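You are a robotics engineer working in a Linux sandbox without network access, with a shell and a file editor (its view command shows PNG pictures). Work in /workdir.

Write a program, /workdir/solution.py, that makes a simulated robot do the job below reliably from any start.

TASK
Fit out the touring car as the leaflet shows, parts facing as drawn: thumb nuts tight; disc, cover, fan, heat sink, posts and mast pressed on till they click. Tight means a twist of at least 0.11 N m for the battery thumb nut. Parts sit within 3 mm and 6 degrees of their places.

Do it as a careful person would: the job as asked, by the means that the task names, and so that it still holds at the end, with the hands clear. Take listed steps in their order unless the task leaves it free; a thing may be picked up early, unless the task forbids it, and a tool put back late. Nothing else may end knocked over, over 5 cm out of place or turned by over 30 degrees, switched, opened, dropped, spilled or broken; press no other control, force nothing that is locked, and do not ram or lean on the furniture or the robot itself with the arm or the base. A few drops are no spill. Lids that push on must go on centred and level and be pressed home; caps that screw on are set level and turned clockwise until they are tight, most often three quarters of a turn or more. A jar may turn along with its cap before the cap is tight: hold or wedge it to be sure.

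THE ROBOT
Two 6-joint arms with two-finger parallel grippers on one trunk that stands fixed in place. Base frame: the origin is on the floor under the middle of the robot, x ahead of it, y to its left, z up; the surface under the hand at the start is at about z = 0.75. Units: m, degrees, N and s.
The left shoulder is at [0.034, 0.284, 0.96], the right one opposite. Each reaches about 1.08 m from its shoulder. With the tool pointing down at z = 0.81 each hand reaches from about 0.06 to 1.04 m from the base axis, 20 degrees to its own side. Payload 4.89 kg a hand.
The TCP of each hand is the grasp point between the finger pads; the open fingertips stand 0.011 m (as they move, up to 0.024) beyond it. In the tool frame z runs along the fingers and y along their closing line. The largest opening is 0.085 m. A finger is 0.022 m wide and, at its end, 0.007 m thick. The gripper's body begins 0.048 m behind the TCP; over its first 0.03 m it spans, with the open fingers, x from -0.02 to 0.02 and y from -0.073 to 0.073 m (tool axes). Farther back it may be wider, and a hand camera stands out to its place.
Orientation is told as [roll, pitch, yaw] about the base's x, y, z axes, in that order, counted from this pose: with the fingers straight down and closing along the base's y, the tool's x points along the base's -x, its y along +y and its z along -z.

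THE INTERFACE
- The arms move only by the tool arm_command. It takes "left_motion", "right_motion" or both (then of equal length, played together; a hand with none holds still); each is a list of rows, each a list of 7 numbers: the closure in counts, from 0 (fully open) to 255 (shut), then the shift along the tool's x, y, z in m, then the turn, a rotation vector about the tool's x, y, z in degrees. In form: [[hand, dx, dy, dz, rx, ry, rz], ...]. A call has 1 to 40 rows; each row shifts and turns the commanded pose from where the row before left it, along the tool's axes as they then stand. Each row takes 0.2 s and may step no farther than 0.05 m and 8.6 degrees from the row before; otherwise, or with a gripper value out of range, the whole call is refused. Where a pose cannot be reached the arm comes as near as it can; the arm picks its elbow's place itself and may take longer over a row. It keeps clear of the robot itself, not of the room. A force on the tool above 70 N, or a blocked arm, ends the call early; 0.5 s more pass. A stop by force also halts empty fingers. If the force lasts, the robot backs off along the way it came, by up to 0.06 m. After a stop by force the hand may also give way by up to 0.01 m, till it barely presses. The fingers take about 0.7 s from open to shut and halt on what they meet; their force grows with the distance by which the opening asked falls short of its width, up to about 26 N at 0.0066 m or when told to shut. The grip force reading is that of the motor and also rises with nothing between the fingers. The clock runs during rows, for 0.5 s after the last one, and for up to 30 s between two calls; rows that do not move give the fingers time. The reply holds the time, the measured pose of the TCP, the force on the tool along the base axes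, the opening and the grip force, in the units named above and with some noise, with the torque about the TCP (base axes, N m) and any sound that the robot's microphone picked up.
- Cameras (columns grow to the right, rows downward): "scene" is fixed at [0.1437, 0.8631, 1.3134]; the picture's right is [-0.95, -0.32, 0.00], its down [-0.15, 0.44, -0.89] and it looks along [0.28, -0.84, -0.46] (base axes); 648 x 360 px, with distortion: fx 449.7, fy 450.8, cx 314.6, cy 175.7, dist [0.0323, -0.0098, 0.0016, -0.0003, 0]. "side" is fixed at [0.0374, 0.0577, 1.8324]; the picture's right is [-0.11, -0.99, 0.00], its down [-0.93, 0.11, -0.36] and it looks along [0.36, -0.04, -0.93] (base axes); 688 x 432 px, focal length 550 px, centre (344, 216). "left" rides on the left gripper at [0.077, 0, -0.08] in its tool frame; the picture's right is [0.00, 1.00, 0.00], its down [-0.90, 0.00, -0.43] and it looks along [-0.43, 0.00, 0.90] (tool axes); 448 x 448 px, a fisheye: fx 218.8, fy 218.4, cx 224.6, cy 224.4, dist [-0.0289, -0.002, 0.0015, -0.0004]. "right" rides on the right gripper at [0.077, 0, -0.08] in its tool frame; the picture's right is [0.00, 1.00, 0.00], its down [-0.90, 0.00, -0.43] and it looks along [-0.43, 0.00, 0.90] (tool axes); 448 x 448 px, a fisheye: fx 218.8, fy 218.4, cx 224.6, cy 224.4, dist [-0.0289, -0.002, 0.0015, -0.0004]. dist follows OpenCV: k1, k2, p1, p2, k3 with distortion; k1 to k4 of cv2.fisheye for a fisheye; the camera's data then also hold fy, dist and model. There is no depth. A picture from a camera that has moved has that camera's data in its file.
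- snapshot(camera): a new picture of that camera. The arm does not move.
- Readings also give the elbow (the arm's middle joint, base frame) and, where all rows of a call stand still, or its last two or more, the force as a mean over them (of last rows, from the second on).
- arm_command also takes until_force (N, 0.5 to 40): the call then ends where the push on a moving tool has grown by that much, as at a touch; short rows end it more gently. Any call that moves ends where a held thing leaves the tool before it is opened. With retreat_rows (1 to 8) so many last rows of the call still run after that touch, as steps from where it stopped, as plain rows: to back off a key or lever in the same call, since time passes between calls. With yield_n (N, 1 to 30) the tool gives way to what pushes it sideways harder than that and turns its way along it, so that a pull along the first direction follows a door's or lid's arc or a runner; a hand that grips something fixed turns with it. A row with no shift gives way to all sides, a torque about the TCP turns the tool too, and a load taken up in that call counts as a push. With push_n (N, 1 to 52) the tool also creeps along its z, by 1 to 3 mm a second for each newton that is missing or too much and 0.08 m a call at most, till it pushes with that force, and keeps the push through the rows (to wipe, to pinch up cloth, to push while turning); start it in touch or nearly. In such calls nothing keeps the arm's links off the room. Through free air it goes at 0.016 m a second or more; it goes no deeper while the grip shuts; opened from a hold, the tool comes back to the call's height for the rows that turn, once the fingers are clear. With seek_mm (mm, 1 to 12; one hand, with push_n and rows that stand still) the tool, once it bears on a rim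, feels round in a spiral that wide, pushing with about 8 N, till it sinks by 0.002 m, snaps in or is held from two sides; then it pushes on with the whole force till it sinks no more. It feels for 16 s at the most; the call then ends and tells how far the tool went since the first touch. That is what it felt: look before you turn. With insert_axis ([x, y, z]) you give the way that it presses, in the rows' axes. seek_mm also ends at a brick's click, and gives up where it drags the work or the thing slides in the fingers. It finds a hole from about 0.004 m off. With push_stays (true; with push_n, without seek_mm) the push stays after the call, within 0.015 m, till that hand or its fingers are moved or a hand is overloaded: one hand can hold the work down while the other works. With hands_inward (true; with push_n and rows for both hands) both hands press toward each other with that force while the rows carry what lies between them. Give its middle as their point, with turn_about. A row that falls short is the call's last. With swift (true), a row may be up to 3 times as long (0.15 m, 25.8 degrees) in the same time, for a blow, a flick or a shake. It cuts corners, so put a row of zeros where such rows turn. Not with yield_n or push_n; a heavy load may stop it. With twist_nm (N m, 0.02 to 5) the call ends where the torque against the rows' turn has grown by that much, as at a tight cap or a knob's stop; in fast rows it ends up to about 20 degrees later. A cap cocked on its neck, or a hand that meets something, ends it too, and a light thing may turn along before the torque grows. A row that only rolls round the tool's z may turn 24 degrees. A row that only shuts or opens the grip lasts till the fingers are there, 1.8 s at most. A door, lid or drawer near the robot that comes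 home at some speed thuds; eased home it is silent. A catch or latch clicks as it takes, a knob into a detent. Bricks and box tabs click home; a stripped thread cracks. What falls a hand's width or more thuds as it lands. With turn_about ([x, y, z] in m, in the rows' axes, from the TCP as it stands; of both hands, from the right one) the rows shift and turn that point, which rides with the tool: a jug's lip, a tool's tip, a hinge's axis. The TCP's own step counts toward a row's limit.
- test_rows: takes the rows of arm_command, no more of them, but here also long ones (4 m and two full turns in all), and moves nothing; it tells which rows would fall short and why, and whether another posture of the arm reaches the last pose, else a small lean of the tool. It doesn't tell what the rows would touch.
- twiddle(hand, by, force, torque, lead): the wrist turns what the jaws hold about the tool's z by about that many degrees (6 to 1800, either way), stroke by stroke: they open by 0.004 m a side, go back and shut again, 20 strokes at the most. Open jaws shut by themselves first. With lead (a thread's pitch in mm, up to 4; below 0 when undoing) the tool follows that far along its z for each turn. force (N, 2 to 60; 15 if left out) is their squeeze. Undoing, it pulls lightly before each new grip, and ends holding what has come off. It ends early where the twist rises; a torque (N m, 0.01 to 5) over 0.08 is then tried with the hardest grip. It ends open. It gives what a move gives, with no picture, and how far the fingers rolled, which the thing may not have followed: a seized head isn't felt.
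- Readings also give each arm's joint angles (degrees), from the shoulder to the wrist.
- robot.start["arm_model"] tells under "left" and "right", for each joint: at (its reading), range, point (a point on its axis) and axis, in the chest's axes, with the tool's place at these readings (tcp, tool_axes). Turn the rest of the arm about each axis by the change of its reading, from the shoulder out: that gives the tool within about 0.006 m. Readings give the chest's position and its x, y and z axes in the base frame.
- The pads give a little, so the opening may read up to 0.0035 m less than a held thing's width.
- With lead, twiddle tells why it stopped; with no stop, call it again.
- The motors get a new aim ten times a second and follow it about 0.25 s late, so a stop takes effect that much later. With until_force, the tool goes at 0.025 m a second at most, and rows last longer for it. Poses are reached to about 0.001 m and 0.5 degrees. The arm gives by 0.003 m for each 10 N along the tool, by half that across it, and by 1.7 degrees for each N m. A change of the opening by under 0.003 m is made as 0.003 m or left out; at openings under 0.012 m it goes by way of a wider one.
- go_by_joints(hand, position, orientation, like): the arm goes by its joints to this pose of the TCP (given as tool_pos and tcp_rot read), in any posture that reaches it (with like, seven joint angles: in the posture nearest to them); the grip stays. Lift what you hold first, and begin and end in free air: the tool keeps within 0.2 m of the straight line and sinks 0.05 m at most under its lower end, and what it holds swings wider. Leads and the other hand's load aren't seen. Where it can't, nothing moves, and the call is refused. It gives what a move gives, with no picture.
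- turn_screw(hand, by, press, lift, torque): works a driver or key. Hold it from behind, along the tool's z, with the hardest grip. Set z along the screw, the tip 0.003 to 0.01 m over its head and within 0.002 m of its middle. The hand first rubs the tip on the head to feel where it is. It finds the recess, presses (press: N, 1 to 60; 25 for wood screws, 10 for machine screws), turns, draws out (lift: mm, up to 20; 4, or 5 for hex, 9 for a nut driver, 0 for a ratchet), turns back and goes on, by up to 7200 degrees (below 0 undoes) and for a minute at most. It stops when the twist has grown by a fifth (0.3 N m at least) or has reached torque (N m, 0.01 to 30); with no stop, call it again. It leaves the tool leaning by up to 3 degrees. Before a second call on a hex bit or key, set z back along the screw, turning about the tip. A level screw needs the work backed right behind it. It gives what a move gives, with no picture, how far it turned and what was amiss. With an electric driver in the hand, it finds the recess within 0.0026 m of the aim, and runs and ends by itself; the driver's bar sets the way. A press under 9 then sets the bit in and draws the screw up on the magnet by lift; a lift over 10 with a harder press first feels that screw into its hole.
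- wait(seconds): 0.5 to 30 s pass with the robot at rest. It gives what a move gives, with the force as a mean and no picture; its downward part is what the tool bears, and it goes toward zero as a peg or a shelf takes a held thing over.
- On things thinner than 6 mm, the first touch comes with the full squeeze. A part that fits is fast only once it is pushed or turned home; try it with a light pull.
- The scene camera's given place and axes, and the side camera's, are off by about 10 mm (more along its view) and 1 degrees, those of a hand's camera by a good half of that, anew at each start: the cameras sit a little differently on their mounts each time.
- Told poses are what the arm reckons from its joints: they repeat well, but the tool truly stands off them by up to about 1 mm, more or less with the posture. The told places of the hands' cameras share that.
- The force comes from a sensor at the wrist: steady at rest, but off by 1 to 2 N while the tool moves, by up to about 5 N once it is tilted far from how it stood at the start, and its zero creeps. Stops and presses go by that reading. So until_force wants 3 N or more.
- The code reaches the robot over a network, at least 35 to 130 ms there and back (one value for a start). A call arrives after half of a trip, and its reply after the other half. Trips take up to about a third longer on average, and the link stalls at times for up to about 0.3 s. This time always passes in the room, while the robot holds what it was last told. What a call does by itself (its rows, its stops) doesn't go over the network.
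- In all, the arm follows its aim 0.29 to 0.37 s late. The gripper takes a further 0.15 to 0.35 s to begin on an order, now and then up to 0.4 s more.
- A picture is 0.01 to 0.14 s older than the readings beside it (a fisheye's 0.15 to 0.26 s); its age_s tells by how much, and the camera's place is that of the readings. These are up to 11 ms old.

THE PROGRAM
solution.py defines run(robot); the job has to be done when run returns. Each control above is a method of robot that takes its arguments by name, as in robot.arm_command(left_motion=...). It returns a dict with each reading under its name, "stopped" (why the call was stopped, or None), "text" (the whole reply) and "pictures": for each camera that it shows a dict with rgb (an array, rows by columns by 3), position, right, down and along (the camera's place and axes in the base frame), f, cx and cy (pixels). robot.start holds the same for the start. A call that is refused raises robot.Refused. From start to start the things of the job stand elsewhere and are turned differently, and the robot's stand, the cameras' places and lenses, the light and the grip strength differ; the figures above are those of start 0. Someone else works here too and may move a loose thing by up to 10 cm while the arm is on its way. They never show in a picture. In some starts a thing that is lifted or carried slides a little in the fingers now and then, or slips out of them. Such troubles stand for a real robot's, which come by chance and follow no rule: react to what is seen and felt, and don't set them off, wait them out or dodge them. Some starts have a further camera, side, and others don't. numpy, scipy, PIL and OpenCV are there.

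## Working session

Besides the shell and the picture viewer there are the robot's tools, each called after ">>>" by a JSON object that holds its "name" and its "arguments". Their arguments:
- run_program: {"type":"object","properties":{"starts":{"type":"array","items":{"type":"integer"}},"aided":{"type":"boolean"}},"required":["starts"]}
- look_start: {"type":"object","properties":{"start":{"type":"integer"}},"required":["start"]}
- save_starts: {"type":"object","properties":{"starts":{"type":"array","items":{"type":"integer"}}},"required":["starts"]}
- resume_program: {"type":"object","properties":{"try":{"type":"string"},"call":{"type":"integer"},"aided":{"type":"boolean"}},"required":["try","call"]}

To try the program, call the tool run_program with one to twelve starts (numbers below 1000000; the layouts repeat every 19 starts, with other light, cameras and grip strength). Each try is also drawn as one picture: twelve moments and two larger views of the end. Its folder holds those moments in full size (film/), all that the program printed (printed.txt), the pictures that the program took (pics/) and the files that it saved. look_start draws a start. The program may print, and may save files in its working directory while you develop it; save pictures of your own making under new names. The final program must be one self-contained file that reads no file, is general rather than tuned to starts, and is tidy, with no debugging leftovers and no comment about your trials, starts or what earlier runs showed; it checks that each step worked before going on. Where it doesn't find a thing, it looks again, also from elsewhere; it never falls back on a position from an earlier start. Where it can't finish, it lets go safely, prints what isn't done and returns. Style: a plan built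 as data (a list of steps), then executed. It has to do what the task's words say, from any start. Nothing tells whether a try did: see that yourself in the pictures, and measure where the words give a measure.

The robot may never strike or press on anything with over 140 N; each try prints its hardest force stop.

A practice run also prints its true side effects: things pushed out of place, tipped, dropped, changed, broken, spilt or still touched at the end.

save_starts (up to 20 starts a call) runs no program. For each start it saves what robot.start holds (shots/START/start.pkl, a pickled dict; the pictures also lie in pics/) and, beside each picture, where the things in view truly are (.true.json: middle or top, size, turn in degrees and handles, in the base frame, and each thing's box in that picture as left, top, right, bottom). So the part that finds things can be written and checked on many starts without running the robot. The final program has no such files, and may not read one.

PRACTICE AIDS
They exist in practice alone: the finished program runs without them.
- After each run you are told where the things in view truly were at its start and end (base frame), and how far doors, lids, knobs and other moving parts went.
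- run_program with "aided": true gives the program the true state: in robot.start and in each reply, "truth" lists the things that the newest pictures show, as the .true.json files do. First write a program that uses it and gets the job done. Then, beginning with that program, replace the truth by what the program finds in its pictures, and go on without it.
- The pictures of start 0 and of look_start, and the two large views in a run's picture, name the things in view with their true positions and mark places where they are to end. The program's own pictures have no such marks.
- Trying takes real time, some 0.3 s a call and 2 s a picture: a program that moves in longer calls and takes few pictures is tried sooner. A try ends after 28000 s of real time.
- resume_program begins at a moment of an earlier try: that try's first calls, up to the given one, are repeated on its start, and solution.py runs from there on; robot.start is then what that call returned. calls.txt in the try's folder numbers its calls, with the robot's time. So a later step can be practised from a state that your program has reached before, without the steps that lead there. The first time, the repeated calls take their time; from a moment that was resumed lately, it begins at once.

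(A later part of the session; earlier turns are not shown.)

```bash
cd /workdir && cat src/52_grips.py; cat dev/x_dev.py; cat dev/x_exp.py
```

```text
# ---------------------------------------------------------------------------------------------
# Choosing grips
# ---------------------------------------------------------------------------------------------

# The room between each finger and the part, the margin round the hand, and what that stance costs.
STANCES = (5.0, 3.0, 0.0), (3.5, 1.5, 0.6), (2.2, 0.6, 1.8)
STEEPEST, LEAST_FIRM, LEAST_OPENING = 66.0, 0.22, 12.5
ASIDES, SKEWS = range(-14, 15, 2), (8, -8, 15, -15, 22, -22)
HOVER = 42.0


class Hold:
    """A way to put the pads on a handle: the tool's frame when the fingertips are at its middle."""

    def __init__(self, kind, handle, frame):
        self.kind, self.handle, self.width = kind, handle, handle.width
        self.frame = handle.frame @ frame @ shift(z=-fingertip(handle.width))

    @property
    def patch(self):
        """Points of the handle in the tool's frame."""
        return moved(inverse(self.frame), self.handle.points)

    @cached_property
    def deepest(self):
        """How far the hand can advance before it meets the part itself or has the whole handle."""
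        blocks = hand_blocks(self.width, self.width + 2 * STANCES[0][0])
        blocks[:5, 2] += 1.2
        whole = min(self.patch[:, 2].max() - fingertip(self.width) + 3, 14)
        return min(headroom(self.frame, self.kind.solid.cloud, blocks, 1.0), whole)

    @cached_property
    def least_looseness(self):
        return self.looseness(self.deepest)

    def looseness(self, advance):
        """What speaks against the grip at some depth: a small patch, or one far from the part's middle."""
        patch = self.patch
        inward, behind = PAD_WIDTH / 2 - np.abs(patch[:, 0]), fingertip(self.width) + advance - patch[:, 2]
        depths = np.min([inward, behind, PAD_LENGTH - behind, (inward + behind - 2.6) / np.sqrt(2)], 0)
        covered, (wide, high) = np.clip((depths - 0.5) / 2.5, 0, 1), self.handle.size
        firm = covered.mean() * high / 11 if self.handle.round else np.sqrt(covered.mean() * wide * high) / 14
        if firm < LEAST_FIRM:
            return np.inf
        middle = covered @ patch / covered.sum()
        return 1.5 / min(firm, 1) - 1.5 + length(moved(self.frame, middle)[:2]) / 12 + abs(middle[0]) / 20


@lru_cache(maxsize=2)
def holds_of(kind):
    holds = [Hold(kind, handle, turn(Y, angle) @ flip @ shift(aside)) for handle, angle, flip, aside in
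             product(kind.handles, range(0, 360, 15), TWO_WAYS, ASIDES)]
    return np.array(holds), np.array([hold.frame[:3, :3] for hold in holds])


def slant(directions):
    """The angle between some directions and straight down."""
    return np.degrees(np.arccos(np.clip(-directions[..., 2], -1, 1)))


def awkwardness(tools):
    """What it costs to hold the hand turned in these ways."""
    slants, rolls = slant(tools[..., :3, 2]), np.abs(slant(tools[..., :3, 1]) - 90)
    return np.where((slants < STEEPEST) & (rolls < 50), slants / 60 + rolls / 30, np.inf)


def tilt_of(kind, rotations):
    """How far a part is from standing as it does on the car, whichever way it faces."""
    ups = np.array([like[:3, 2] for like in kind.fits])
    return np.degrees(np.arccos(np.clip((rotations[..., 2, :3] @ ups.T).max(-1), -1, 1)))


def askew(kind, rotations):
    """How far a part is from lying flat on one of its sides."""
    ups = rotations[..., 2, :3]
    if kind.axis is None:
        return np.degrees(np.arccos(np.abs(ups).max(-1).clip(0, 1)))
    slope = np.degrees(np.arcsin(np.abs(ups @ kind.axis).clip(0, 1)))
    return slope if kind.lettering else np.minimum(slope, 90 - slope)


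class OnSeat:
    """The ways to bring a part to its seat: in each of its like turns, and let go at each of some heights."""

    def __init__(self, kind, seat, heights):
        self.poses = np.array([raised(seat @ like, height) for height in heights for like in kind.fits])
        self.place = seat[:3, 3]

    def costs(self, frames):
        early = self.poses[:, 2, 3] - self.poses[0, 2, 3]
        return 2 * awkwardness(self.poses[:, None, :3, :3] @ frames) + early[:, None] / 5

    def pose(self, way, hold):
        return self.poses[way]


class OnSpot:
    """The ways to set a part down at a free place, the cheaper the nearer it gets to standing upright."""

    LEANS = [turn(Y, angle) for angle in range(-45, 61, 15)] + [turn(X, 45), turn(X, -45)]
    DETOUR = 14

    def __init__(self, planner, part, pose, place):
        self.kind, self.place, self.tilt = part.kind, place, tilt_of(part.kind, pose)
        corners, skin = part.kind.solid.corners, part.kind.solid.skin(1.5)[0]
        foot = corners[corners[:, 2] < corners[:, 2].min() + 1]
        height = np.average(skin[:, 2], weights=skin[:, 6]) - foot[:, 2].min()
        tipping = np.degrees(np.arctan(np.ptp(foot[:, :2], axis=0).min() / 2 / height))
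        self.tipping = 5 if part.kind.lettering else 0.74 * tipping
        ways = list(product((0.3, 2.5, 5)[:2 + (self.tipping > 20)], self.LEANS, ANY_WAY[::2]))
        self.drops = np.array([drop for drop, _, _ in ways])
        self.tools = np.array([spin @ HAND_DOWN @ lean for _, lean, spin in ways])

        cloud, blocks = planner.scene.cloud(place, part), hand_blocks(10, 45)
        leaning = [placed(spin @ turn(Y, 60) @ HAND_DOWN @ turn(Z, 180), place + 8 * Z) @ shift(z=-35)
                   for spin in ANY_WAY]
        shut = np.array([headroom(tool, cloud, blocks, 3) < 0 or planner.joints(tool) is None for tool in leaning])
        self.cramped = 2.0 * shut + 1.0 * np.roll(shut, 1) + 1.0 * np.roll(shut, -1)

    @staticmethod
    def heading(rotations):
        return np.round(np.degrees(np.arctan2(rotations[..., 1, 2], rotations[..., 0, 2])) / 15).astype(int)

    def rule_out(self, pose):
        self.cramped[(self.heading(pose) + np.arange(-1, 2)) % len(ANY_WAY)] += 10

    def costs(self, frames):
        """A part that is left on its side should point to where the hand can lean for the next grip."""
        rotations = self.tools[:, None, :3, :3].astype(np.float32) @ np.float32(frames).transpose(0, 2, 1)
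        tilts, skews = tilt_of(self.kind, rotations), askew(self.kind, rotations)
        ahead = (3 + tilts / 12 + self.DETOUR * (tilts > self.tilt - 25)
                 + (tilts > 50) * self.cramped[self.heading(rotations) % len(ANY_WAY)])
        costs = np.select([tilts < self.tipping, (skews < 12) | (np.abs(tilts - self.tilt) < 10)], [0, ahead], np.inf)
        return costs + skews / 12 + (awkwardness(self.tools) + self.drops / 4)[:, None]

    def pose(self, way, hold):
        pose = placed(self.tools[way] @ inverse(hold.frame), self.place)
        return raised(pose, self.drops[way] + self.place[2] - moved(pose, self.kind.solid.corners)[:, 2].min())


@dataclass
class Grip:
    """How a part is moved: the tool's pose as it takes it and in the part's frame, the openings, and the goal."""
    take: np.ndarray
    hold: np.ndarray
    width: float
    opening: float
    release: float
    goal: np.ndarray
    seats: bool
    cost: float

    @property
    def put(self):
        return self.goal @ self.hold


def choose_grip(planner, part, pose, target, skew=0, budget=3000):
    """The best grip that takes a part from a pose to a target, or None. Skewed fingers turn it as they shut."""
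    clouds = [planner.scene.cloud(place, part) for place in (pose[:3, 3], target.place)]
    since, known, best, slack = planner.arm.angles, {}, None, 24 * abs(np.sin(np.radians(skew)))

    def headrooms(end, tool, width):
        """How far the hand can advance from a pose in each stance, and its joint angles there."""
        key = end, width, *tool.round(1).ravel().tolist()
        if key not in known:
            rooms = [headroom(tool, clouds[end], hand_blocks(width, width + 2 * room + slack * (not end)), margin)
                     for room, margin, _ in STANCES]
            barred = any(length((tool - other)[:3, 3]) < 35 and angle_between(tool, other) < 10
                         for other in planner.barred)
            known[key] = rooms, planner.joints(tool) if rooms[-1] > -12 and not barred else None
        return known[key]

    holds, frames = holds_of(part.kind)
    costs = awkwardness(pose[:3, :3] @ frames)
    for tool in part.bad_grips:
        costs = costs + 3 * (((pose[:3, :3] @ frames) * tool[:3, :3]).sum((1, 2)) > 2.85)
    holds, frames, costs = (values[np.isfinite(costs)] for values in (holds, frames, costs))
    costs = costs + np.repeat(target.costs(frames[::len(ASIDES)]), len(ASIDES), 1)
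    for index in np.flatnonzero(np.isfinite(costs).any(0)):
        costs[:, index] += holds[index].least_looseness
    blocked, hopeful = set(), np.flatnonzero(np.isfinite(costs))
    for way, index in zip(*np.unravel_index(hopeful[np.argsort(costs.flat[hopeful], kind="stable")], costs.shape)):
        hold, cost = holds[index], costs[way, index]
        if cost >= (best.cost if best else np.inf) or len(known) > budget:
            break
        if index in blocked:
            continue
        tips = shift(*moved(pose @ hold.frame, fingertip(hold.width) * Z))
        start = tips @ turn(Z, skew) @ inverse(tips) @ pose @ hold.frame
        takes, first = headrooms(0, start, hold.width)
        if first is None or hold.looseness(min(hold.deepest, takes[-1])) == np.inf:
            blocked.add(index)
            continue
        goal = target.pose(way, hold)
        puts, last = headrooms(1, goal @ hold.frame, hold.width)
        if last is None:
            continue
        cost += (np.abs(first - since).max() + np.abs(last - first).max()) / 1500 - hold.least_looseness
        for (take, (room, _, cramp)), (put, (release, _, pinch)) in product(zip(takes, STANCES), zip(puts, STANCES)):
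            advance = min(hold.deepest, take, put)
            total = cost + cramp + pinch + hold.looseness(advance) + slack / 5
            if total < (best.cost if best else np.inf):
                openings = (max(hold.width + more, LEAST_OPENING) for more in (2 * room + slack, 2 * release))
                best = Grip(start @ shift(z=advance), hold.frame @ shift(z=advance), hold.width, *openings,
                            goal, isinstance(target, OnSeat), total)
    return best


def free_spots(planner, part):
    """Places on an arm's side of the board that have much room round them and are near a part, the best first."""
    columns = (-100, 380) if planner.arm.side == "left" else (-380, 100)
    spots = plan_grid(np.arange(*columns, 10), np.arange(*BOARD[1], 10), 0).reshape(-1, 3)
    spots = spots[within(spots, BOARD, part.kind.solid.radius + 12)]
    points = np.vstack([moved(pose, solid.cloud[::6]) for solid, pose in planner.scene.things(part)])
    rooms = np.array([(length(points[:, :2] - spot[:2]) - 0.3 * points[:, 2]).min() for spot in spots])
    merits, chosen = np.minimum(rooms, part.kind.solid.radius + 60) - length(spots - part.place) / 25, []
    for index in np.argsort(-merits):
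        if not chosen or rooms[index] > part.kind.solid.radius + 8 and min(length(spots[index] - chosen)) > 70:
            chosen.append(spots[index])
    return chosen[:3]


def plan_move(planner, part, seat, moves):
    """The grip that brings a part to its seat or, where that is awkward, to a place that it can go on from."""
    direct = choose_grip(planner, part, part.pose, seat)
    if direct and direct.cost < 6 + 3 * moves:
        return direct

    def leads_on(pose, place):
        if tilt_of(part.kind, pose) < 50:
            return True
        onward = (choose_grip(planner, part, pose, seat)
                  or choose_grip(planner, part, pose, OnSpot(planner, part, pose, place)))
        return onward and onward.cost < 22

    fallback = None
    for place in free_spots(planner, part):
        spot = OnSpot(planner, part, part.pose, place)
        for _ in range(3):
            grip = choose_grip(planner, part, part.pose, spot)
            if grip is None:
                break
            if direct and direct.cost < grip.cost + 2:
                return direct
            if leads_on(grip.goal, place):
                return grip
            fallback = fallback or grip
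            spot.rule_out(grip.goal)
    return direct or fallback


def plan_rescue(planner, part):
    """A skewed grip that brings a part out of a corner into the open, or None."""
    spot = OnSpot(planner, part, part.pose, free_spots(planner, part)[0])
    grips = [choose_grip(planner, part, part.pose, spot, skew) for skew in SKEWS]
    return min(filter(None, grips), key=lambda grip: grip.cost, default=None)


def standoff_for(part, grip):
    """How far back from a grip the fingertips are clear of the part."""
    depth = fingertip(grip.width) - moved(inverse(grip.hold), part.kind.solid.corners)[:, 2].min()
    return min(depth, 40) + 12


def rehearse(planner, part, grip):
    """Whether the arm has ways to a grip and on to its goal. An end that it cannot get to is barred."""
    end = grip.take
    with suppress(Trouble):
        way = planner.approach(grip.take, grip.opening, standoff_for(part, grip))
        way += [grip.take, *planner.way_out(part, grip.take, grip.width)]
        if planner.joints(way[-1]) is not None and planner.arm.can_follow(way):
            end = grip.put
            way += planner.route(raised(grip.put, HOVER), grip.width, (part, grip.hold), way)
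            if planner.arm.can_follow(way + [grip.put]):
                return True
    planner.barred.append(end)
    note("  barred", "take" if end is grip.take else "put", show_pose(end))
    return False


def find_grip(planner, part, seat, moves):
    """The best grip for the next move of a part that the arm can carry out, or None."""
    planner.barred.clear()
    for _ in range(12):
        grip = plan_move(planner, part, seat, moves) or plan_rescue(planner, part)
        if grip is None or rehearse(planner, part, grip):
            return grip
    return None


def presses(planner, part, depth):
    """Poses in which the shut fingertips touch the middle of a part's top and can go on down, the best first."""
    above = part.place + 100 * Z
    top = above - Z * part.kind.solid.cast(moved(inverse(part.pose), above), -part.pose[2:3, :3])[0][0]
    cloud, blocks, found = planner.scene.cloud(top, part), hand_blocks(0, 0), []
    leans = [0 * X] + [angle * spin[:3, 0] for angle in (12, 25) for spin in ANY_WAY[::3]]
    for lean, spin in product(leans, range(0, 360, 30)):
        tool = hand_pose(top, spin, lean) @ shift(z=-fingertip(0))
        angles = planner.joints(tool)
        if angles is not None and headroom(raised(tool, -depth), cloud, blocks, 2) > 0:
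            found.append((length(lean) / 3 + planner.effort(tool, angles), tool))
    return [tool for _, tool in sorted(found, key=lambda entry: entry[0])]


import pickle, time, traceback, os, glob, re, fcntl, builtins
KINDS = (MOTOR, CONTROLLER, RECEIVER, SERVO, HEAT_SINK, FAN, COVER, DISC, FOAM, TRANSPONDER, BATTERY, PLATE, STRAP, MAST, NUT, POST)
np.set_printoptions(suppress=True,linewidth=170,precision=1)
def show_pose(T): return f'{T[:3,3]} {Rotation.from_matrix(T[:3,:3]).as_euler("xyz",degrees=True).round()}'
LOG=open('log.txt','w'); DEV=dict(calls=0,t=0,keep=0,cell=None,skip=0,step=0,cpu=time.process_time(),truth=None)
CFG=dict(cap=3100,hand=1); exec(open('/workdir/tmp/cfg.py').read(),CFG)
os.makedirs('keep',exist_ok=True)
def note(*a): builtins.print(f"{DEV['calls']} {DEV['t']:.0f}",*a,file=LOG,flush=True)
def print(*a):
    if str(a[0]).startswith(('not done','all parts')): note('RESULT',*a)
import ctypes
def trim(): ctypes.CDLL('libc.so.6').malloc_trim(0)
class Halt(BaseException): pass
def DEBUG(arm,arguments):
    r=arm.reading; DEV['t']=r['t']
    o={k:v for k,v in arguments.items() if 'motion' not in k and k not in('insert_axis','hand')}
    if r['stopped'] or r.get('heard') or 'push_n' in o or o.get('until_force')==1:
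        s=str(r['stopped'] or '')
        s=re.sub(r"stopped in row \d+ \(\w+ hand\): ","",s).replace('; the commanded pose is now the measured one','')
        s=re.sub(r"the force on the tool changed by as much as was asked.*","TOUCH",s)
        note(f"      > {' '.join(f'{k}={v}' for k,v in o.items())} z={arm.tool[2,3]:.1f} F={arm.read('contact_force').round()} w={arm.opening:.1f} {s[:140]} {r.get('heard') or ''}")
    if os.path.exists('/workdir/tmp/stop') or r['t']>CFG['cap']: raise Halt()
class Counting:
    def __init__(s,robot): s._r=robot; s.start=robot.start; s.Refused=robot.Refused
    def __getattr__(s,n):
        f=getattr(s._r,n)
        def g(**k):
            DEV['calls']+=1; r=f(**k)
            if n=='snapshot': DEV['truth']=r.get('truth')
            if n=='test_rows' and 'fall short' in r['text']: note('      test:',r['text'][-150:-50])
            return r
        return g
def pack(views): return [{**{k:x for k,x in v.__dict__.items() if k in('told','opening','focal','centre','bend')},'png':cv2.imencode('.png',v.rgb)[1],'side':v.arm.side} for v in views]
def state(c): return dict(arms={a.side:(a.base,a.mount) for a in c.arms},leaflet=c.scene.leaflet,parts=[(KINDS.index(p.kind),p.pose) for p in c.scene.parts],sighted=[a.side for a in c.sighted],parked=[a.side for a in c.parked],counts={a.side:a.counts for a in c.arms},readings={a.side:{k:v for k,v in a.reading.items() if k.startswith(a.side)} for a in c.arms})
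def KEEP(tag,part,views,**more):
    c=DEV['cell']; DEV['keep']+=1
    pickle.dump(dict(state(c),views=pack(views),truth=DEV['truth'],kind=part and KINDS.index(part.kind),pose=part and part.pose,index=c.scene.parts.index(part) if part in c.scene.parts else None,**more),open(f"keep/{DEV['calls']:04d}_{tag}.pkl",'wb'))
def KEEP_HAND(f,grip,tag):
    if CFG['hand']:
        v=f.arm.picture(); KEEP('hand'+tag,Part(f.part.kind,f.arm.tool@inverse(grip.hold)),[v],hold=grip.hold,width=grip.width)
_find_parts=find_parts
def find_parts(scene,views,*a):
    if not a: KEEP('survey',None,views)
    with open('/tmp/find.lock%d'%(os.getpid()%3),'w') as f:
        fcntl.flock(f,fcntl.LOCK_EX); _find_parts(scene,views,*a); trim()
_bearings=Cell.get_bearings
def get_bearings(c):
    DEV['cell']=c; st=c.robot.start
    if st['t']>0:
        for f in sorted(glob.glob('/workdir/runs/*/keep/step*.pkl'),reverse=True):
            D=pickle.load(open(f,'rb'))
            if abs(D['t']-st['t'])<1.5 and all(np.abs(np.subtract(D['readings'][s][s+'_tool_pos'],st[s+'_tool_pos'])).max()<0.002 for s in('left','right')): break
        else: note('no checkpoint'); raise Halt()
        note('resumed',f); P=pickle.load(open(os.path.dirname(f)+'/pal.pkl','rb'))
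        for a in c.arms:
            a.base,a.mount=D['arms'][a.side]; a.counts=D['counts'][a.side]
            if P[a.side]: a.palette=Palette.__new__(Palette); a.palette.__dict__.update(P[a.side])
        c.sighted=[a for a in c.arms if a.side in D['sighted']]; c.parked={a for a in c.arms if a.side in D['parked']}
        c.scene.leaflet=D['leaflet']; DEV['skip']=D['step']; DEV['calls']=D['calls']
        for p,(k,T) in zip(c.scene.parts,D['parts']): p.pose=T
    else:
        try: _bearings(c)
        except Exception: note('EXCEPTION',traceback.format_exc()[-900:]); raise
    pickle.dump({a.side:a.palette and a.palette.__dict__ for a in c.arms},open('keep/pal.pkl','wb'))
Cell.get_bearings=get_bearings
_fit=Fitter.fit
def fit(self):
    i=PLAN.index(self.step)
    if i<DEV['skip']: return True
    if i>CFG.get('last',99): raise Halt()
    pickle.dump(dict(state(self.cell),step=i,t=DEV['t'] or self.cell.robot.start['t'],calls=DEV['calls']),open(f"keep/step{i:02d}.pkl",'wb'))
    trim(); ok=_fit(self)
    if not ok: note('  GAVE UP')
    return ok
Fitter.fit=fit
_run=run
def run(robot):
    pickle.dump({k:v for k,v in robot.start.items()},open('keep/start.pkl','wb'))
    try: _run(Counting(robot))
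    except Halt: note('halted')
    except Exception: note('EXCEPTION',traceback.format_exc()[-1200:])
def restore(robot,f):
    D=pickle.load(open(f,'rb')); c=Cell(robot,Scene([Part(KINDS[k],T) for k,T in D['parts']],D['leaflet'])); DEV['cell']=c
    for a in c.arms: a.base,a.mount=D['arms'][a.side]
    return c
def run(robot):
    c=restore(robot,'/workdir/runs/014_start14/keep/step00.pkl'); a=c.arms[0]; pl=c.call_up(a)
    def st(tag): note(tag,a.tool[:3,3],a.read('contact_force'),a.opening)
    T=hand_pose((300,20,40),0); a.follow(pl.route(T)); a.set_opening(0)
    for mode in (0,1,2):
        a.follow([T]); st('start'); a.feel(raised(T,-25)); st('touch'); a.push(28); st('push'); 
        if mode==0: note(a.reading['text'][:60],a.reading['text'][-400:])
        if mode==1: a.send(a.still(3)); st('still')
        if mode==2: a.call(robot.wait,seconds=1); st('wait')
        a.send(a.rows([raised(a.tool,28)],8)+a.still(1)); st('up28')
    a.follow([raised(T,160)]); a.set_opening(46)
    out=[]; rng=np.random.default_rng(1); n=0
    while len(out)<260:
        arm=c.arms[len(out)>=170]; p=c.planners[arm]
        if len(out)==170 and n==0: c.park(a); c.call_up(arm); arm.follow(p.route(hand_pose((-200,50,220),0))); n=1
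        place=np.array([rng.uniform(-100,380) if arm is a else rng.uniform(-420,-100),rng.uniform(60,260),rng.uniform(10,40)])
        G=hand_pose(place,rng.uniform(0,360),turn(Z,rng.uniform(0,360))[:3,0]*rng.uniform(15,65))
        q=p.joints(G)
        if q is None: continue
        expected=(q-arm.angles)@(arm.linkage.axes[:,2]*(1,0,0,0,0,1)); spin=wrapped(spin_of(G)-spin_of(arm.tool),expected)
        way=sweep(arm.tool,G,spin)[::-1][::2][::-1]; rows=[]; h=arm.tool
        for w in way: t=twist_between(h,w); rows.append([arm.counts,*(t[:3]/1000).tolist(),*t[3:].tolist()]); h=w
        t0=time.time()
        try: r=robot.test_rows(**{arm.side+'_motion':rows})
        except robot.Refused as e: r=dict(text='REFUSED '+str(e))
        out.append((arm.side,G,q,len(rows),{k:v for k,v in r.items() if k!='pictures'},time.time()-t0))
    pickle.dump(out,open('tests.pkl','wb'))
```

```bash
cd /workdir && cat src/35_colour.py src/45_search.py; cat dev/tools.py | head -120; cat tmp/tr.py
```

```text
# ---------------------------------------------------------------------------------------------
# Colours: how much likelier a pixel is to show a paint than whatever lies behind it
# ---------------------------------------------------------------------------------------------

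# Each paint's red, green and blue as multiples of the board's in the same camera, how deeply it
# falls into shade, and its gloss.
PAINTS = {
    "amber": (1.18, 0.59, 0.22, 0.43, 0.17), "black": (0.30, 0.29, 0.28, 0.29, 0.16),
    "blue": (0.42, 0.74, 1.30, 0.23, 0.11), "brass": (1.63, 1.18, 0.35, 0.45, 0.18),
    "coral": (1.38, 0.39, 0.31, 0.33, 0.17), "cream": (1.23, 1.11, 0.93, 0.31, 0.32),
    "foam": (0.70, 0.67, 0.69, 0.27, 0.06), "green": (0.38, 0.88, 0.48, 0.22, 0.19),
    "ivory": (1.23, 1.09, 0.97, 0.27, 0.48), "orange": (1.59, 0.82, 0.31, 0.17, 0.19),
    "purple": (0.60, 0.24, 0.73, 0.42, 0.07), "red": (1.50, 0.27, 0.23, 0.29, 0.09),
    "ruby": (1.29, 0.15, 0.08, 0.54, 0.21), "shade": (0.39, 0.33, 0.30, 0.63, 0.32),
    "steel": (0.96, 0.94, 0.84, 0.28, 0.38), "teal": (0.35, 1.03, 1.04, 0.26, 0.19),
    "white": (1.56, 1.42, 1.32, 0.21, 0.25), "yellow": (1.47, 1.15, 0.17, 0.42, 0.17),
}
GAMMA = 2.2
DAYLIGHT = np.array((1.08, 1.0, 0.95))
RANDOM = np.random.default_rng(0)


def colour_codes(colours):
    levels = np.clip(colours, 0, 255).astype(np.uint16) >> 3
    return levels[..., 0] << 10 | levels[..., 1] << 5 | levels[..., 2]


def density(colours):
    """How often each colour code turns up among some colours, smoothed."""
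    counts = np.bincount(colour_codes(colours), minlength=1 << 15).astype(np.float32)
    return gaussian_filter(counts.reshape(32, 32, 32), 0.6, mode="nearest").ravel() / max(len(colours), 1)


class Backdrop:
    """What a view would show of the bench and some things: a coarse map of depth and of surface."""

    CELL = 4
    SURFACES = OTHER, WOOD, MAT, BOARD, CAR, FIXTURE, LEAFLET = range(7)

    def __init__(self, view, things):
        rows, columns = (np.arange((self.CELL - 1) / 2, size, self.CELL) for size in view.rgb.shape[:2])
        pixels = np.stack(np.meshgrid(columns, rows), -1).reshape(-1, 2)
        rays = view.rays(pixels)
        on_board, on_table = (view.eye + rays * ((z - view.eye[2]) / np.minimum(rays[:, 2:], -1e-3))
                              for z in (0, TABLE_TOP))
        surfaces = np.select([within(on_board, BOARD), within(on_table, MAT), within(on_table, TABLE)],
                             [self.BOARD, self.MAT, self.WOOD], self.OTHER)
        depths = np.where(view.covers(pixels, 0.02), np.inf, 0)
        own = {CAR: self.CAR, FIXTURES: self.FIXTURE, LEAFLET: self.LEAFLET}
        for solid, pose in things + [view.hand]:
            eye, local = moved(inverse(pose), view.eye), rays @ pose[:3, :3]
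            distance = solid.cast(eye, local)[0]
            surfaces[distance < depths] = own.get(solid, self.OTHER)
            depths = np.where(np.isfinite(distance) & (solid is BIN), 0, np.minimum(depths, distance))
        self.surfaces = surfaces.reshape(len(rows), -1).astype(np.uint8)
        self.depths = depths.reshape(len(rows), -1).astype(np.float32)

    def full_size(self, cells):
        return np.repeat(np.repeat(cells, self.CELL, 0), self.CELL, 1)


class Palette:
    """How the paints and the bench's surfaces look in one camera, learnt from its own views."""

    def __init__(self, views, things):
        backdrops = [Backdrop(view, things) for view in views]
        colours = np.array([view.rgb[2::Backdrop.CELL, 2::Backdrop.CELL] for view in views])
        surfaces = np.array([np.where(backdrop.depths > 0, backdrop.surfaces, -1) for backdrop in backdrops])
        self.board = np.median(colours[surfaces == Backdrop.BOARD], 0)
        self.surfaces = []
        for surface in Backdrop.SURFACES:
            seen = colours[surfaces == surface]
            shaded = seen * RANDOM.uniform(0.5, 1.1, (len(seen), 1))
            self.surfaces.append(0.8 * density(seen) + 0.2 * density(shaded) + 1e-5)
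        self.paints = np.array([self.painted(*paint) for paint in PAINTS.values()])

    def painted(self, red, green, blue, shading, gloss, count=20000):
        light = 1.25 * np.exp(-RANDOM.gamma(2, shading, (count, 1)))
        shine = DAYLIGHT * RANDOM.gamma(2, gloss, (count, 1))
        tinted = light * (np.power((red, green, blue), GAMMA) + shine ** GAMMA) ** (1 / GAMMA)
        return density(self.board * tinted * RANDOM.lognormal(0, 0.03, (count, 3)) + RANDOM.normal(0, 4, (count, 3)))


def ridge_maps(rgb, count=8):
    """For edges that run in each of some directions, how near each pixel is to one: from 0 to 255."""
    image = cv2.GaussianBlur(rgb.astype(np.float32), (0, 0), 0.9)
    across, down = cv2.Sobel(image, -1, 1, 0, ksize=1), cv2.Sobel(image, -1, 0, 1, ksize=1)
    xx, xy, yy = (cv2.transform(a * b, np.ones((1, 3))) for a, b in ((across, across), (across, down), (down, down)))
    contrast = np.sqrt(xx + yy)
    sharp = np.maximum(contrast - 0.7 * cv2.blur(contrast, (7, 7)), 0) / (3 + 0.03 * image.mean(2))
    strength, heading = sharp ** 2 / (1 + sharp ** 2), np.arctan2(2 * xy, xx - yy) / 2
    maps = [strength * np.square(np.square(np.square(np.sin(heading - angle)))) for angle in
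            np.float32(np.arange(count) * np.pi / count)]
    return np.uint8([np.minimum(cv2.GaussianBlur(m, (0, 0), 1.2) * 380, 255) for m in maps])


class Evidence:
    """One view, weighed pixel by pixel against the bench as it would look without the part sought."""

    def __init__(self, view, things):
        self.view, self.palette, self.codes = view, view.arm.palette, colour_codes(view.rgb)
        backdrop, nearby = Backdrop(view, things), np.ones((3, 3), np.uint8)
        self.depths = backdrop.full_size(cv2.erode(backdrop.depths, nearby))
        self.usual = np.max([backdrop.full_size(cv2.dilate(np.uint8(backdrop.surfaces == surface), nearby))
                             * table[self.codes] for surface, table in enumerate(self.palette.surfaces)], 0)
        self.ridges = ridge_maps(view.rgb)

    def set_aside(self, solid, pose):
        """Leave out the pixels that a known part accounts for."""
        pixels = self.view.project(moved(pose, solid.cloud)).round().astype(np.int32)
        mask = cv2.fillConvexPoly(np.zeros(self.depths.shape, np.uint8), cv2.convexHull(pixels), 1)
        self.depths[cv2.dilate(mask, np.ones((3, 3), np.uint8)) > 0] = 0

    def lookup(self, points):
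        """The points' pixels and their indices, whether the points can be seen, and their distances."""
        (height, width), pixels = self.codes.shape, self.view.project(points) + 0.5
        index = np.int32(pixels[..., 1].clip(0, height - 1)) * width + np.int32(pixels[..., 0].clip(0, width - 1))
        eye = self.view.eye.astype(points.dtype)
        rays = points - eye
        distances, low = length(rays), points[..., 2] < -1
        seen = distances < self.depths.take(index) + 3
        seen[low] &= ~within(eye - rays[low] * (eye[2] / rays[low][:, 2:]), BOARD)
        return pixels, index, seen, distances

    def weigh(self, points, paints):
        """The log odds that points have these paints, whether they can be seen, and their distances."""
        _, index, seen, distances = self.lookup(points)
        odds = self.palette.paints[paints, self.codes.take(index)] / self.usual.take(index)
        return np.log(np.minimum(0.12 + odds, 20)), seen, distances

    def trace(self, points, runs):
        """How well short runs of edge show in the view, and their lengths there."""
        pixels, index, seen, _ = self.lookup(points)
        runs = self.view.project(points + runs) + 0.5 - pixels
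        count = len(self.ridges)
        headings = np.int32(np.arctan2(runs[:, 1], runs[:, 0]) * (count / np.pi) + count + 0.5) % count
        return self.ridges.take(headings * self.codes.size + index) / 255, length(runs) * seen
# ---------------------------------------------------------------------------------------------
# Finding parts
# ---------------------------------------------------------------------------------------------

SIGHT_LINES = Rotation.random(150, random_state=0).apply(Z)
FACES_UP = [SAME, turn(X, 180), turn(X, 90), turn(X, -90), turn(Y, 90), turn(Y, -90)]
# The share of its edges that a find needs, a view's say against a mark, and the seeds for each part.
SEARCH_ROUNDS = (0.57, 2, 1), (0.55, 2, 2), (0.5, 1, 2), (0.44, 0.4, 3), (0.42, 0.2, 4), (0.36, 1, 4)


class Skin:
    """Points on a kind's faces and edges, and the directions from which each is in sight."""

    def __init__(self, kind, count):
        solid = kind.solid
        self.step = step = round(np.sqrt(solid.skin(solid.step)[0][:, 6].sum() / count), 1)
        rows, paints = solid.skin(step)
        self.points, self.normals, self.areas = np.float32(rows[:, :3]), np.float32(rows[:, 3:6]), rows[:, 6]
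        self.paints = np.array([list(PAINTS).index(paint) for paint in paints])
        self.open = self.in_sight(solid, self.points) | (SIGHT_LINES @ self.normals.T < 0.05)

        rows = np.float32([[*(a + share * (b - a)), *((b - a) / len(shares)), *first, *second]
                           for prism in solid.prisms for a, b, first, second in prism.edges() if length(b - a) > 0.6
                           for shares in [spread(length(b - a) / (1.3 * step))] for share in shares])
        rows = rows[solid.outermost(rows[:, :3], -0.3)]
        self.rims, self.runs, self.faces = rows[:, :3], rows[:, 3:6], (rows[:, 6:9], rows[:, 9:])
        self.sharp = (self.faces[0] * self.faces[1]).sum(1) < 0.8
        self.rims_open = self.in_sight(solid, self.rims + 0.7 * unit(sum(self.faces)))

    @staticmethod
    def in_sight(solid, points):
        return np.array([~hidden(500 * line, points, [(solid, SAME)]) for line in SIGHT_LINES])

    def likeness(self, poses, evidence):
        """For each pose, the summed log odds of the pixels that the part would cover, and their number."""
        rotations, places = np.float32(poses[:, :3, :3]), np.float32(poses[:, None, :3, 3])
        points = self.points @ rotations.transpose(0, 2, 1) + places
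        total = count = 0
        for witness in evidence:
            odds, seen, distances = witness.weigh(points, self.paints)
            eyes = ((np.float32(witness.view.eye) - places) @ rotations)[:, 0]
            facing = np.maximum(eyes @ self.normals.T - (self.points * self.normals).sum(1), 0)
            pixels = facing * (seen & self.open[(eyes @ SIGHT_LINES.T).argmax(1)]) / distances ** 3
            weights = self.areas * witness.view.focal.prod()
            total, count = total + (pixels * odds) @ weights, count + pixels @ weights
        return total, count

    def score(self, poses, evidence, doubt):
        """How well each pose agrees with the colours and edges in the views; doubt is what an edge costs."""
        rotations, places = np.float32(poses[:, :3, :3]), np.float32(poses[:, None, :3, 3])
        points, runs = (rows @ rotations.transpose(0, 2, 1) for rows in (self.rims, self.runs))
        points += places
        total = self.likeness(poses, evidence)[0] / 25
        for witness in evidence:
            eyes = ((np.float32(witness.view.eye) - places) @ rotations)[:, 0]
            first, second = (eyes @ normals.T > (self.rims * normals).sum(1) for normals in self.faces)
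            drawn = ((first != second) | (self.sharp & first)) & self.rims_open[(eyes @ SIGHT_LINES.T).argmax(1)]
            shown, lengths = witness.trace(points[drawn], runs[drawn])
            total += np.bincount(np.nonzero(drawn)[0], (shown - doubt) * lengths, len(poses))
        return total


skin_of = lru_cache(maxsize=None)(Skin)


def alike(kind, a, b):
    """The angle between two poses of a part, leaving out the turns that keep its shape."""
    return min(angle_between(a @ like, b) for like in kind.turns)


def distinct(kind, poses):
    kept = []
    for pose in poses:
        if all(alike(kind, pose, other) > 12 or length((pose - other)[:3, 3]) > 3 for other in kept):
            kept.append(pose)
    return kept


@lru_cache(maxsize=None)
def resting_turns(kind):
    """The distinct ways in which a part can lie with one of its axes upright."""
    turns = [turn(Z, heading) @ face_up for heading, face_up in product(range(0, 360, 20), FACES_UP)]
    return np.array(distinct(kind, [pose for pose in turns
                                    if kind is MAST or np.ptp(moved(pose, kind.solid.corners)[:, 2]) < 62]))


def squared(kind, pose):
    """The like pose of a round part in which its x axis is level."""
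    if kind.axis is None:
        return pose
    level = np.cross(pose[:3, :3] @ kind.axis, Z)
    return pose @ turn(kind.axis, signed_angle(X, level @ pose[:3, :3], kind.axis)) if length(level) > 0.2 else pose


def lettered(kind, pose, views):
    """The like pose of a round part in which its lettering lies where the views show it."""
    angles = np.arange(-180, 180)
    normals = np.c_[np.sin(np.radians(angles)), 0 * angles, np.cos(np.radians(angles))]
    letters = np.any([(angles >= start) & (angles <= end) for start, end in kind.lettering], 0)
    rows = np.array([-11, -10, -6.5, -5.5, -4.5, -3.5, 1, 2])
    points, votes = moved(pose, 18 * normals[:, None] + rows[:, None] * Y), np.zeros(len(angles))
    for view in views:
        red, green, _ = np.moveaxis(view.sample(view.project(points)), -1, 0)
        plain = [0, 1, -2, -1]
        contrast = (red[:, 2:-2].mean(1) - red[:, plain].mean(1)) / ((green - red)[:, plain].mean(1) + 20)
        facing = (unit(view.eye - points[:, 4]) * (normals @ pose[:3, :3].T)).sum(1)
        clear = (facing > 0.3) & ((green - red)[:, plain].mean(1) > 15) & ~hidden(view.eye, points[:, 4], [view.hand])
        votes += clear * facing * (np.clip(contrast / 0.3, 0, 1) - 0.4)
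    scores = np.array([votes @ np.roll(letters, angle) for angle in angles])
    best = angles[scores > scores.max() - 0.8]
    return pose @ turn(Y, np.degrees(np.angle(np.exp(1j * np.radians(best)).sum())))


@dataclass
class Fit:
    """A pose with what speaks for it: the log odds of its pixels and the edges found, and their counts."""
    pose: np.ndarray
    odds: float
    pixels: float
    found: float
    edges: float

    @property
    def score(self):
        return self.odds / 25 + 2.5 * self.found - 1.15 * self.edges

    @property
    def support(self):
        return self.found / (self.edges + 10) * (self.odds > 0)


@dataclass
class Finder:
    """Fits a kind of part to some views, among known things and on a floor of known heights."""
    kind: Kind
    evidence: list
    things: list
    floor: object = ground

    def gaps_below(self, poses):
        points = np.vstack([skin_of(self.kind, 250).points, self.kind.solid.corners])
        points = points @ poses[:, :3, :3].transpose(0, 2, 1) + poses[:, None, :3, 3]
        return (points[..., 2] - self.floor(points)).min(1)

    def climb(self, poses, steps, doubt, tries=10):
        """Improve each pose by random steps that shrink; tell the poses, the best first."""
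        skin, count = skin_of(self.kind, 250), len(poses)
        levers = np.array([length(np.cross(skin.points, axis)).max() for axis in (X, Y, Z)])
        for step in steps:
            trials = np.repeat(poses, tries, 0)
            twists = RANDOM.normal(0, step, (len(trials), 6)) * (RANDOM.random((len(trials), 6)) < 0.5)
            twists[::tries] = 0
            trials[:, :3, 3] += (trials[:, :3, :3] @ twists[:, :3, None])[..., 0]
            trials[:, :3, :3] = trials[:, :3, :3] @ Rotation.from_rotvec(twists[:, 3:] / levers).as_matrix()
            gaps = self.gaps_below(trials)
            trials[:, 2, 3] -= np.where(np.arange(len(trials)) % tries > tries / 3, gaps, np.minimum(gaps, 0))
            scores = skin.score(trials, self.evidence, doubt).reshape(count, tries)
            poses = trials[np.arange(count) * tries + scores.argmax(1)]
        return poses[np.argsort(-scores.max(1))]

    def likely_poses(self, place, count):
        """Some poses near a place that fit the views, the best first."""
        turns, radius = resting_turns(self.kind), self.kind.solid.radius
        poses, step = np.repeat(turns, 700 // len(turns), 0), 2.5 + 0.1 * radius
        poses[:, :3, 3] = place + RANDOM.normal(0, 2 + 0.2 * radius, (len(poses), 3))
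        poses[:, 2, 3] -= self.gaps_below(poses)
        scores = skin_of(self.kind, 250).score(poses, self.evidence, 0.1).reshape(len(turns), -1)
        poses = poses.reshape(len(turns), -1, 4, 4)[np.arange(len(turns)), scores.argmax(1)]
        poses = self.climb(poses[np.argsort(-scores.max(1))[:4 * count]], np.geomspace(step, step / 2, 6), 0.1)
        return self.climb(poses[:count], np.geomspace(step * 0.7, 0.4, 22), 0.25)

    def polish(self, pose, spreads=(2.0, 1.2, 0.8), **bounds):
        """Lay a pose on the edges in the views, and judge it."""
        def screens(view):
            return self.things + [view.hand, (BOARD_TOP, SAME)]

        solid, views = self.kind.solid, [witness.view for witness in self.evidence]
        pose = refine(solid, pose, views, screens, spreads, **bounds)
        (odds,), (pixels,) = skin_of(self.kind, 1200).likeness(pose[None], self.evidence)
        found, edges = np.sum([Contour(view, solid, pose, screens(view), 2).support() for view in views], 0)
        return Fit(pose, odds, pixels, found, edges)

    def locate(self, expected):
        """The best fit near an expected pose, after comparing it with the same shape turned over and about."""
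        kind = self.kind
        poses = distinct(kind, self.likely_poses(expected[:3, 3], 8))[:3]
        turned = distinct(kind, [poses[0] @ spin @ face_up for face_up in FACES_UP for spin in FOUR_WAYS])[1:]
        poses += list(self.climb(np.array(turned), np.geomspace(2, 0.4, 8), 0.3)[:3])
        return max(map(self.polish, distinct(kind, poses) + [expected]), key=lambda fit: fit.score)


def witnesses(evidence, place, count):
    """The views that show a place best."""
    def merit(witness):
        *_, seen, distances = witness.lookup(place + 12 * np.array([0 * X, X, -X, Y, -Y]))
        return seen.mean() / distances[0] ** 2

    return [witness for witness in sorted(evidence, key=merit, reverse=True)[:count] if merit(witness) > 0]


def overlaps(kind, pose, things):
    """Whether a part in this pose would stand partly inside something else."""
    points = moved(pose, skin_of(kind, 250).points)
    return any((solid.clearance(moved(inverse(other), points)) < -2).mean() > 0.06 for solid, other in things)


def plan_grid(xs, ys, z):
    return np.stack(np.meshgrid(xs, ys, [z], indexing="ij"), -1)[:, :, 0]


def mark_maps(evidence, paints, dissent, floor, step=3.0):
    """A plan of the table and how strongly the views show each paint there; dissent caps one view's say against."""
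    plan = plan_grid(np.arange(*TABLE[0], step), np.arange(-380, TABLE[1][1] + 20, step), 0)
    indices, heights, maps = np.array([list(PAINTS).index(paint) for paint in paints]), floor(plan + 200 * Z), []
    for height in (6, 18, 45):
        plan[..., 2] = heights + height
        votes, counts = np.zeros((len(paints), *plan.shape[:2]), np.float32), np.ones(plan.shape[:2], np.float32)
        for witness in evidence:
            near = length(plan - witness.view.eye) < 400
            odds, seen, _ = witness.weigh(np.float32(plan[near]), indices[:, None])
            votes[:, near] += seen * np.maximum(odds, -dissent)
            counts[near] += seen
        maps.append(np.maximum(votes / counts, 0))
    plan[..., 2] = heights + 10
    return plan, dict(zip(paints, np.max(maps, 0)))


def peaks(votes, size):
    """The cells of the strongest patches of about a size (in cells) on a map."""
    smooth = cv2.GaussianBlur(votes, (0, 0), size / 4)
    cells = np.argwhere((smooth == cv2.dilate(smooth, np.ones((2 * int(size / 2) + 1,) * 2))) & (smooth > 0.02))
    return sorted(map(tuple, cells), key=lambda cell: -smooth[cell])[:20]


def find_parts(scene, views, floor=ground, rounds=SEARCH_ROUNDS):
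    """Give the missing parts the poses that explain the most of the views, the plainest finds first."""
    evidence, queue, tried = [Evidence(view, scene.things()) for view in views], [], []

    def consider(kind, place):
        tried.append((kind, place))
        finder = Finder(kind, witnesses(evidence, place, 5), scene.things(), floor)
        if finder.evidence:
            queue.append((finder.polish(finder.likely_poses(place, 5)[0], (1.5, 0.8)), kind, finder.evidence))

    for least, dissent, seeds in rounds:
        missing = [part for part in scene.parts if part.pose is None]
        kinds = [part.kind for part in missing]
        if not kinds:
            break
        plan, maps = mark_maps(evidence, sorted({paint for kind in kinds for paint in kind.marks}), dissent, floor)
        for kind in dict.fromkeys(kinds):
            for paint in kind.marks[:seeds]:
                places = [plan[cell] for cell in peaks(maps[paint], kind.solid.radius / 3)]
                places = [place for place in places if all(k is not kind or length(place - p) > 9 for k, p in tried)]
                for place in places[:kinds.count(kind) * seeds]:
                    consider(kind, place)
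        doubtful = []
        while queue:
            entry = fit, kind, near = queue.pop(int(np.argmax([entry[0].score for entry in queue])))
            part = next((part for part in missing if part.kind is kind and part.pose is None), None)
            left = skin_of(kind, 1200).likeness(fit.pose[None], near)[1][0] / (fit.pixels + 1)
            if part is None or left < 0.5 or overlaps(kind, fit.pose, scene.things()):
                continue
            if any(length(fit.pose[:3, 3] - place) < 8 for place in part.mirages):
                continue
            if fit.support < least:
                doubtful.append(entry)
                continue
            part.pose = fit.pose
            for witness in evidence:
                witness.set_aside(kind.solid, fit.pose)
        queue += doubtful
import sys,os; sys.path.insert(0,'/workdir/dev')
os.environ['OPENBLAS_NUM_THREADS']='1'
from lib import *
import pickle, time
KINDS = (MOTOR, CONTROLLER, RECEIVER, SERVO, HEAT_SINK, FAN, COVER, DISC, FOAM, TRANSPONDER, BATTERY, PLATE, STRAP, MAST, NUT, POST)
np.set_printoptions(suppress=True,linewidth=170,precision=2)
class FakeArm:
    def __init__(s,side,base=SAME,mount=CAMERA_MOUNT): s.side,s.base,s.mount=side,base,mount
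    def read(s,n): return np.array(s.reading[f'{s.side}_{n}'],float)
    @property
    def opening(s): return 1000*float(s.read('width'))
def load(run,cal=None,base=SAME):
    L=pickle.load(open(f'/workdir/runs/{run}/log.pkl','rb')); out=[]
    C=pickle.load(open(f'/workdir/runs/{cal}/calib.pkl','rb')) if cal else dict(left=np.zeros(6),right=np.zeros(6))
    A={h:FakeArm(h,base,CAMERA_MOUNT@shift(*(1000*C[h][:3]))@turn(np.degrees(C[h][3:]))) for h in ('left','right')}
    for l in L:
        h=list(l['pictures'])[0]; A[h].reading=l
        v=View(l['pictures'][h],A[h]); v.side=h
        v.tag=l['tag']; out.append(v)
    return out
T0=shift(543.2,25,766)@turn(Z,89.94)
def nearest(V,c,k):
    c=np.array(c,float); s=[]
    for v in V:
        uv=v.project(c); ok=length(uv-224)<190 and (uv[1]<250 or (uv[1]<320 and abs(uv[0]-224)<40 and v.opening>80))
        s.append(length(c-v.eye) if ok else 9e9)
    return [V[i] for i in np.argsort(s)[:k] if s[i]<9e9]
def gam(i,g=0.75): return (255*(i/255.)**g).astype(np.uint8)
def overlay(v,items,c,size,n=300,screens=(),dots=True):
    c=np.array(c,float); uv=v.project(c); half=max(8,int(size/2/length(c-v.eye)*219)); k=n/(2*half)
    o=np.round(uv)-half
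    M=np.array([[k,0,-k*o[0]],[0,k,-k*o[1]]]); im=gam(cv2.warpAffine(v.rgb[:,:,::-1].copy(),M,(n,n),flags=cv2.INTER_CUBIC))
    for solid,pose in items:
        ct=Contour(v,solid,pose,screens)
        m,w=ct.match(np.zeros(len(ct.pixels)),0.8)
        for p,ww,sh in zip(ct.pixels,w,ct.share):
            q=(p-o)*k
            if dots: cv2.circle(im,(int(q[0]*8),int(q[1]*8)),7,(0,255,0) if ww>0.35*sh else (0,0,255),-1,cv2.LINE_AA,3)
    return im
def sheet(rows,f):
    w=max(len(r) for r in rows)
    cv2.imwrite(f,np.vstack([np.hstack(list(r)+[r[0]*0]*(w-len(r))) for r in rows]))
def fit_params(make,params,insts,free=None,spreads=(3,2,1.2,0.8,0.8),sd=3.0,doubt=(10,10,10,30,30,30),per_view=0.0,screens=lambda v:(),step=1.0):
    """insts: list of [pose, views]; fits poses and shared dims"""
    names=list(free if free is not None else params); p0=dict(params); P=dict(params)
    for sp in spreads:
        S=Solid(make(**P),step); D=[]
        base=np.vstack([np.array([[*a,*b] for a,b,_,_ in pr.edges()]) for pr in S.prisms])
        for nme in names:
            S2=make(**{**P,nme:P[nme]+0.01}); D.append((np.vstack([np.array([[*a,*b] for a,b,_,_ in pr.edges()]) for pr in S2])-base)/0.01)
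        D=np.array(D).reshape(len(names),len(base),6); nv=sum(len(vs) for _,vs in insts) if per_view else 0
        n=len(names)+6*len(insts)+2*nv; cs=[];Js=[];iv=0
        ab=base[:,3:]-base[:,:3]; ll=(ab*ab).sum(1)+1e-9
        for i,(pose,vs) in enumerate(insts):
            for v in vs:
                c=Contour(v,S,pose,screens(v),2*sp+1); J=np.zeros((len(c.pixels),n))
                J[:,len(names)+6*i:len(names)+6*i+6]=twist_jacobian(c,pose)
                if len(c.pixels):
                    t=np.clip((c.local@ab.T-(base[:,:3]*ab).sum(1))/ll,0,1)
                    d2=(c.local**2).sum(1)[:,None]-2*(c.local@base[:,:3].T+t*(c.local@ab.T))+(base[:,:3]**2).sum(1)+2*t*(base[:,:3]*ab).sum(1)+t*t*ll
                    e=d2.argmin(1); tt=t[np.arange(len(e)),e][:,None]
                    dP=D[:,e,:3]*(1-tt)+D[:,e,3:]*tt
                    J[:,:len(names)]=(dP*(c.pull@pose[:3,:3])).sum(2).T
                    if per_view: J[:,n-2*nv+2*iv:n-2*nv+2*iv+2]=c.normal
                iv+=1; cs.append(c);Js.append(J)
        st=np.diag(1/np.square(np.r_[[sd]*len(names),list(doubt)*len(insts),[per_view]*2*nv]))
        pull=np.zeros(n); pull[:len(names)]=[(p0[k]-P[k])/sd**2 for k in names]
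        ch,M=solve_steps(cs,Js,st,pull,sp*np.array([1,.8,.7,.7]))
        for j,k in enumerate(names): P[k]+=ch[j]
        for i,I in enumerate(insts): I[0]=twisted(I[0],ch[len(names)+6*i:len(names)+6*i+6])
    s=np.sqrt(np.diag(np.linalg.inv(M)))
    print(' '.join(f'{k}={P[k]:.2f}'+('?' if s[j]>0.25 else '') for j,k in enumerate(names)))
    return P,Solid(make(**P),step)
def show_pose(T): return f'{T[:3,3]} rot {Rotation.from_matrix(T[:3,:3]).as_euler("xyz",degrees=True)}'
def note(*a): pass
def load_views(run,name='views.pkl'):
    D=pickle.load(open(f'/workdir/runs/{run}/{name}','rb')); A={h:FakeArm(h,*x) for h,x in D['arms'].items()}; V=[]
    for d in D['views']:
        v=View.__new__(View); v.__dict__.update(d); v.arm=A[d['side']]; V.append(v)
    D['A']=A
    return V,D
NAMES={'car servo':SERVO,'car receiver':RECEIVER,'car speed controller':CONTROLLER,'car motor':MOTOR,'race battery':BATTERY,'battery strap':STRAP,'foam bumper':FOAM,'bumper plate':PLATE,'lap transponder':TRANSPONDER,'servo disc':DISC,'receiver cover':COVER,'cooling fan':FAN,'motor heat sink':HEAT_SINK,'battery thumb nut':NUT,'body shell post':POST}
RUNS=[0,1,2,5,7,9,12,14,16,17,18,3]
def truths(T,base): return [(NAMES[t['name']],base@shift(*(1000*np.array(t['centre'])))@turn(Z,t['yaw']),t['tilt']) for t in T if t['name'] in NAMES]
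import lib,glob
lib.note=note; lib.KEEP=lambda *a:None; lib.show_pose=show_pose; lib.DEBUG=lambda *a:None
def kept(run,call):
    """keep file at or just before a call: (views, scene, part, D)"""
    d=f'/workdir/runs/{run.replace("_","_start")}/keep'; fs=[f for f in sorted(glob.glob(d+'/[0-9]*.pkl')) if int(os.path.basename(f)[:4])<=int(call)]
    D=pickle.load(open(fs[-1],'rb')); A={h:FakeArm(h,*x) for h,x in D['arms'].items()}; V=[]
    P=pickle.load(open(d+'/pal.pkl','rb'))
    for h,a in A.items():
        if P[h]: a.palette=Palette.__new__(Palette); a.palette.__dict__.update(P[h])
    for x in D['views']:
        v=View.__new__(View); v.__dict__.update(x); v.rgb=cv2.imdecode(x['png'],1); v.arm=A[x['side']]; V.append(v)
    S=Scene([Part(KINDS[k],T) for k,T in D['parts']],D['leaflet']); D['tag']=fs[-1][-9:-4]; D['file']=fs[-1]
    if D['index'] is not None: p=S.parts[D['index']]
    elif D['kind'] is not None:
        p=Part(KINDS[D['kind']],D['pose']); ps=[q for q in S.parts if q.kind is p.kind]
        S.parts=[q for q in S.parts if q.kind is not p.kind or len(ps)>1]
    else: p=None
    return V,S,p,D
def finder_of(V,S,p):
    th=S.things(p); return Finder(p.kind,[Evidence(v,th) for v in V],th,ground if p.place[2]<DECK_TOP else S.tops(p))
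def logged_pose(run,call):
    import re
    for l in open(f'/workdir/runs/{run.replace("_","_start")}/log.txt'):
        if l.startswith(f'{call} ') and ' seen ' in l:
            a,b=[np.array(x.split(),float) for x in re.findall(r'\[([^\]]*)\]',l)]
            return pose_of(Rotation.from_euler('xyz',b,degrees=True).as_matrix(),a)
"""tr.py run call0 call1 name.. : truth (car frame) of named things at kept moments"""
from tools import *
def truth_at(f):
    D=pickle.load(open(f,'rb')); base=D['arms'][D['views'][0]['side'] if D['views'] else 'left'][0]; out=[]
    for t in D['truth'] or []:
        if 'centre' in t: out.append((t['name'],moved(base,1000*np.array(t['centre'])),t.get('yaw'),t.get('tilt')))
    return out,D
if __name__=='__main__':
    run,a,b=sys.argv[1:4]; last={}
    for f in sorted(glob.glob(f'runs/{run.replace("_","_start")}/keep/[0-9]*.pkl')):
        n=int(os.path.basename(f)[:4])
        if int(a)<=n<=int(b):
            T,D=truth_at(f)
            print(os.path.basename(f)[:-4],' | '.join(f'{nm.split()[-1]} {p.round(1)} {y} {t}' for nm,p,y,t in T if any(k in nm for k in sys.argv[4:])))
```

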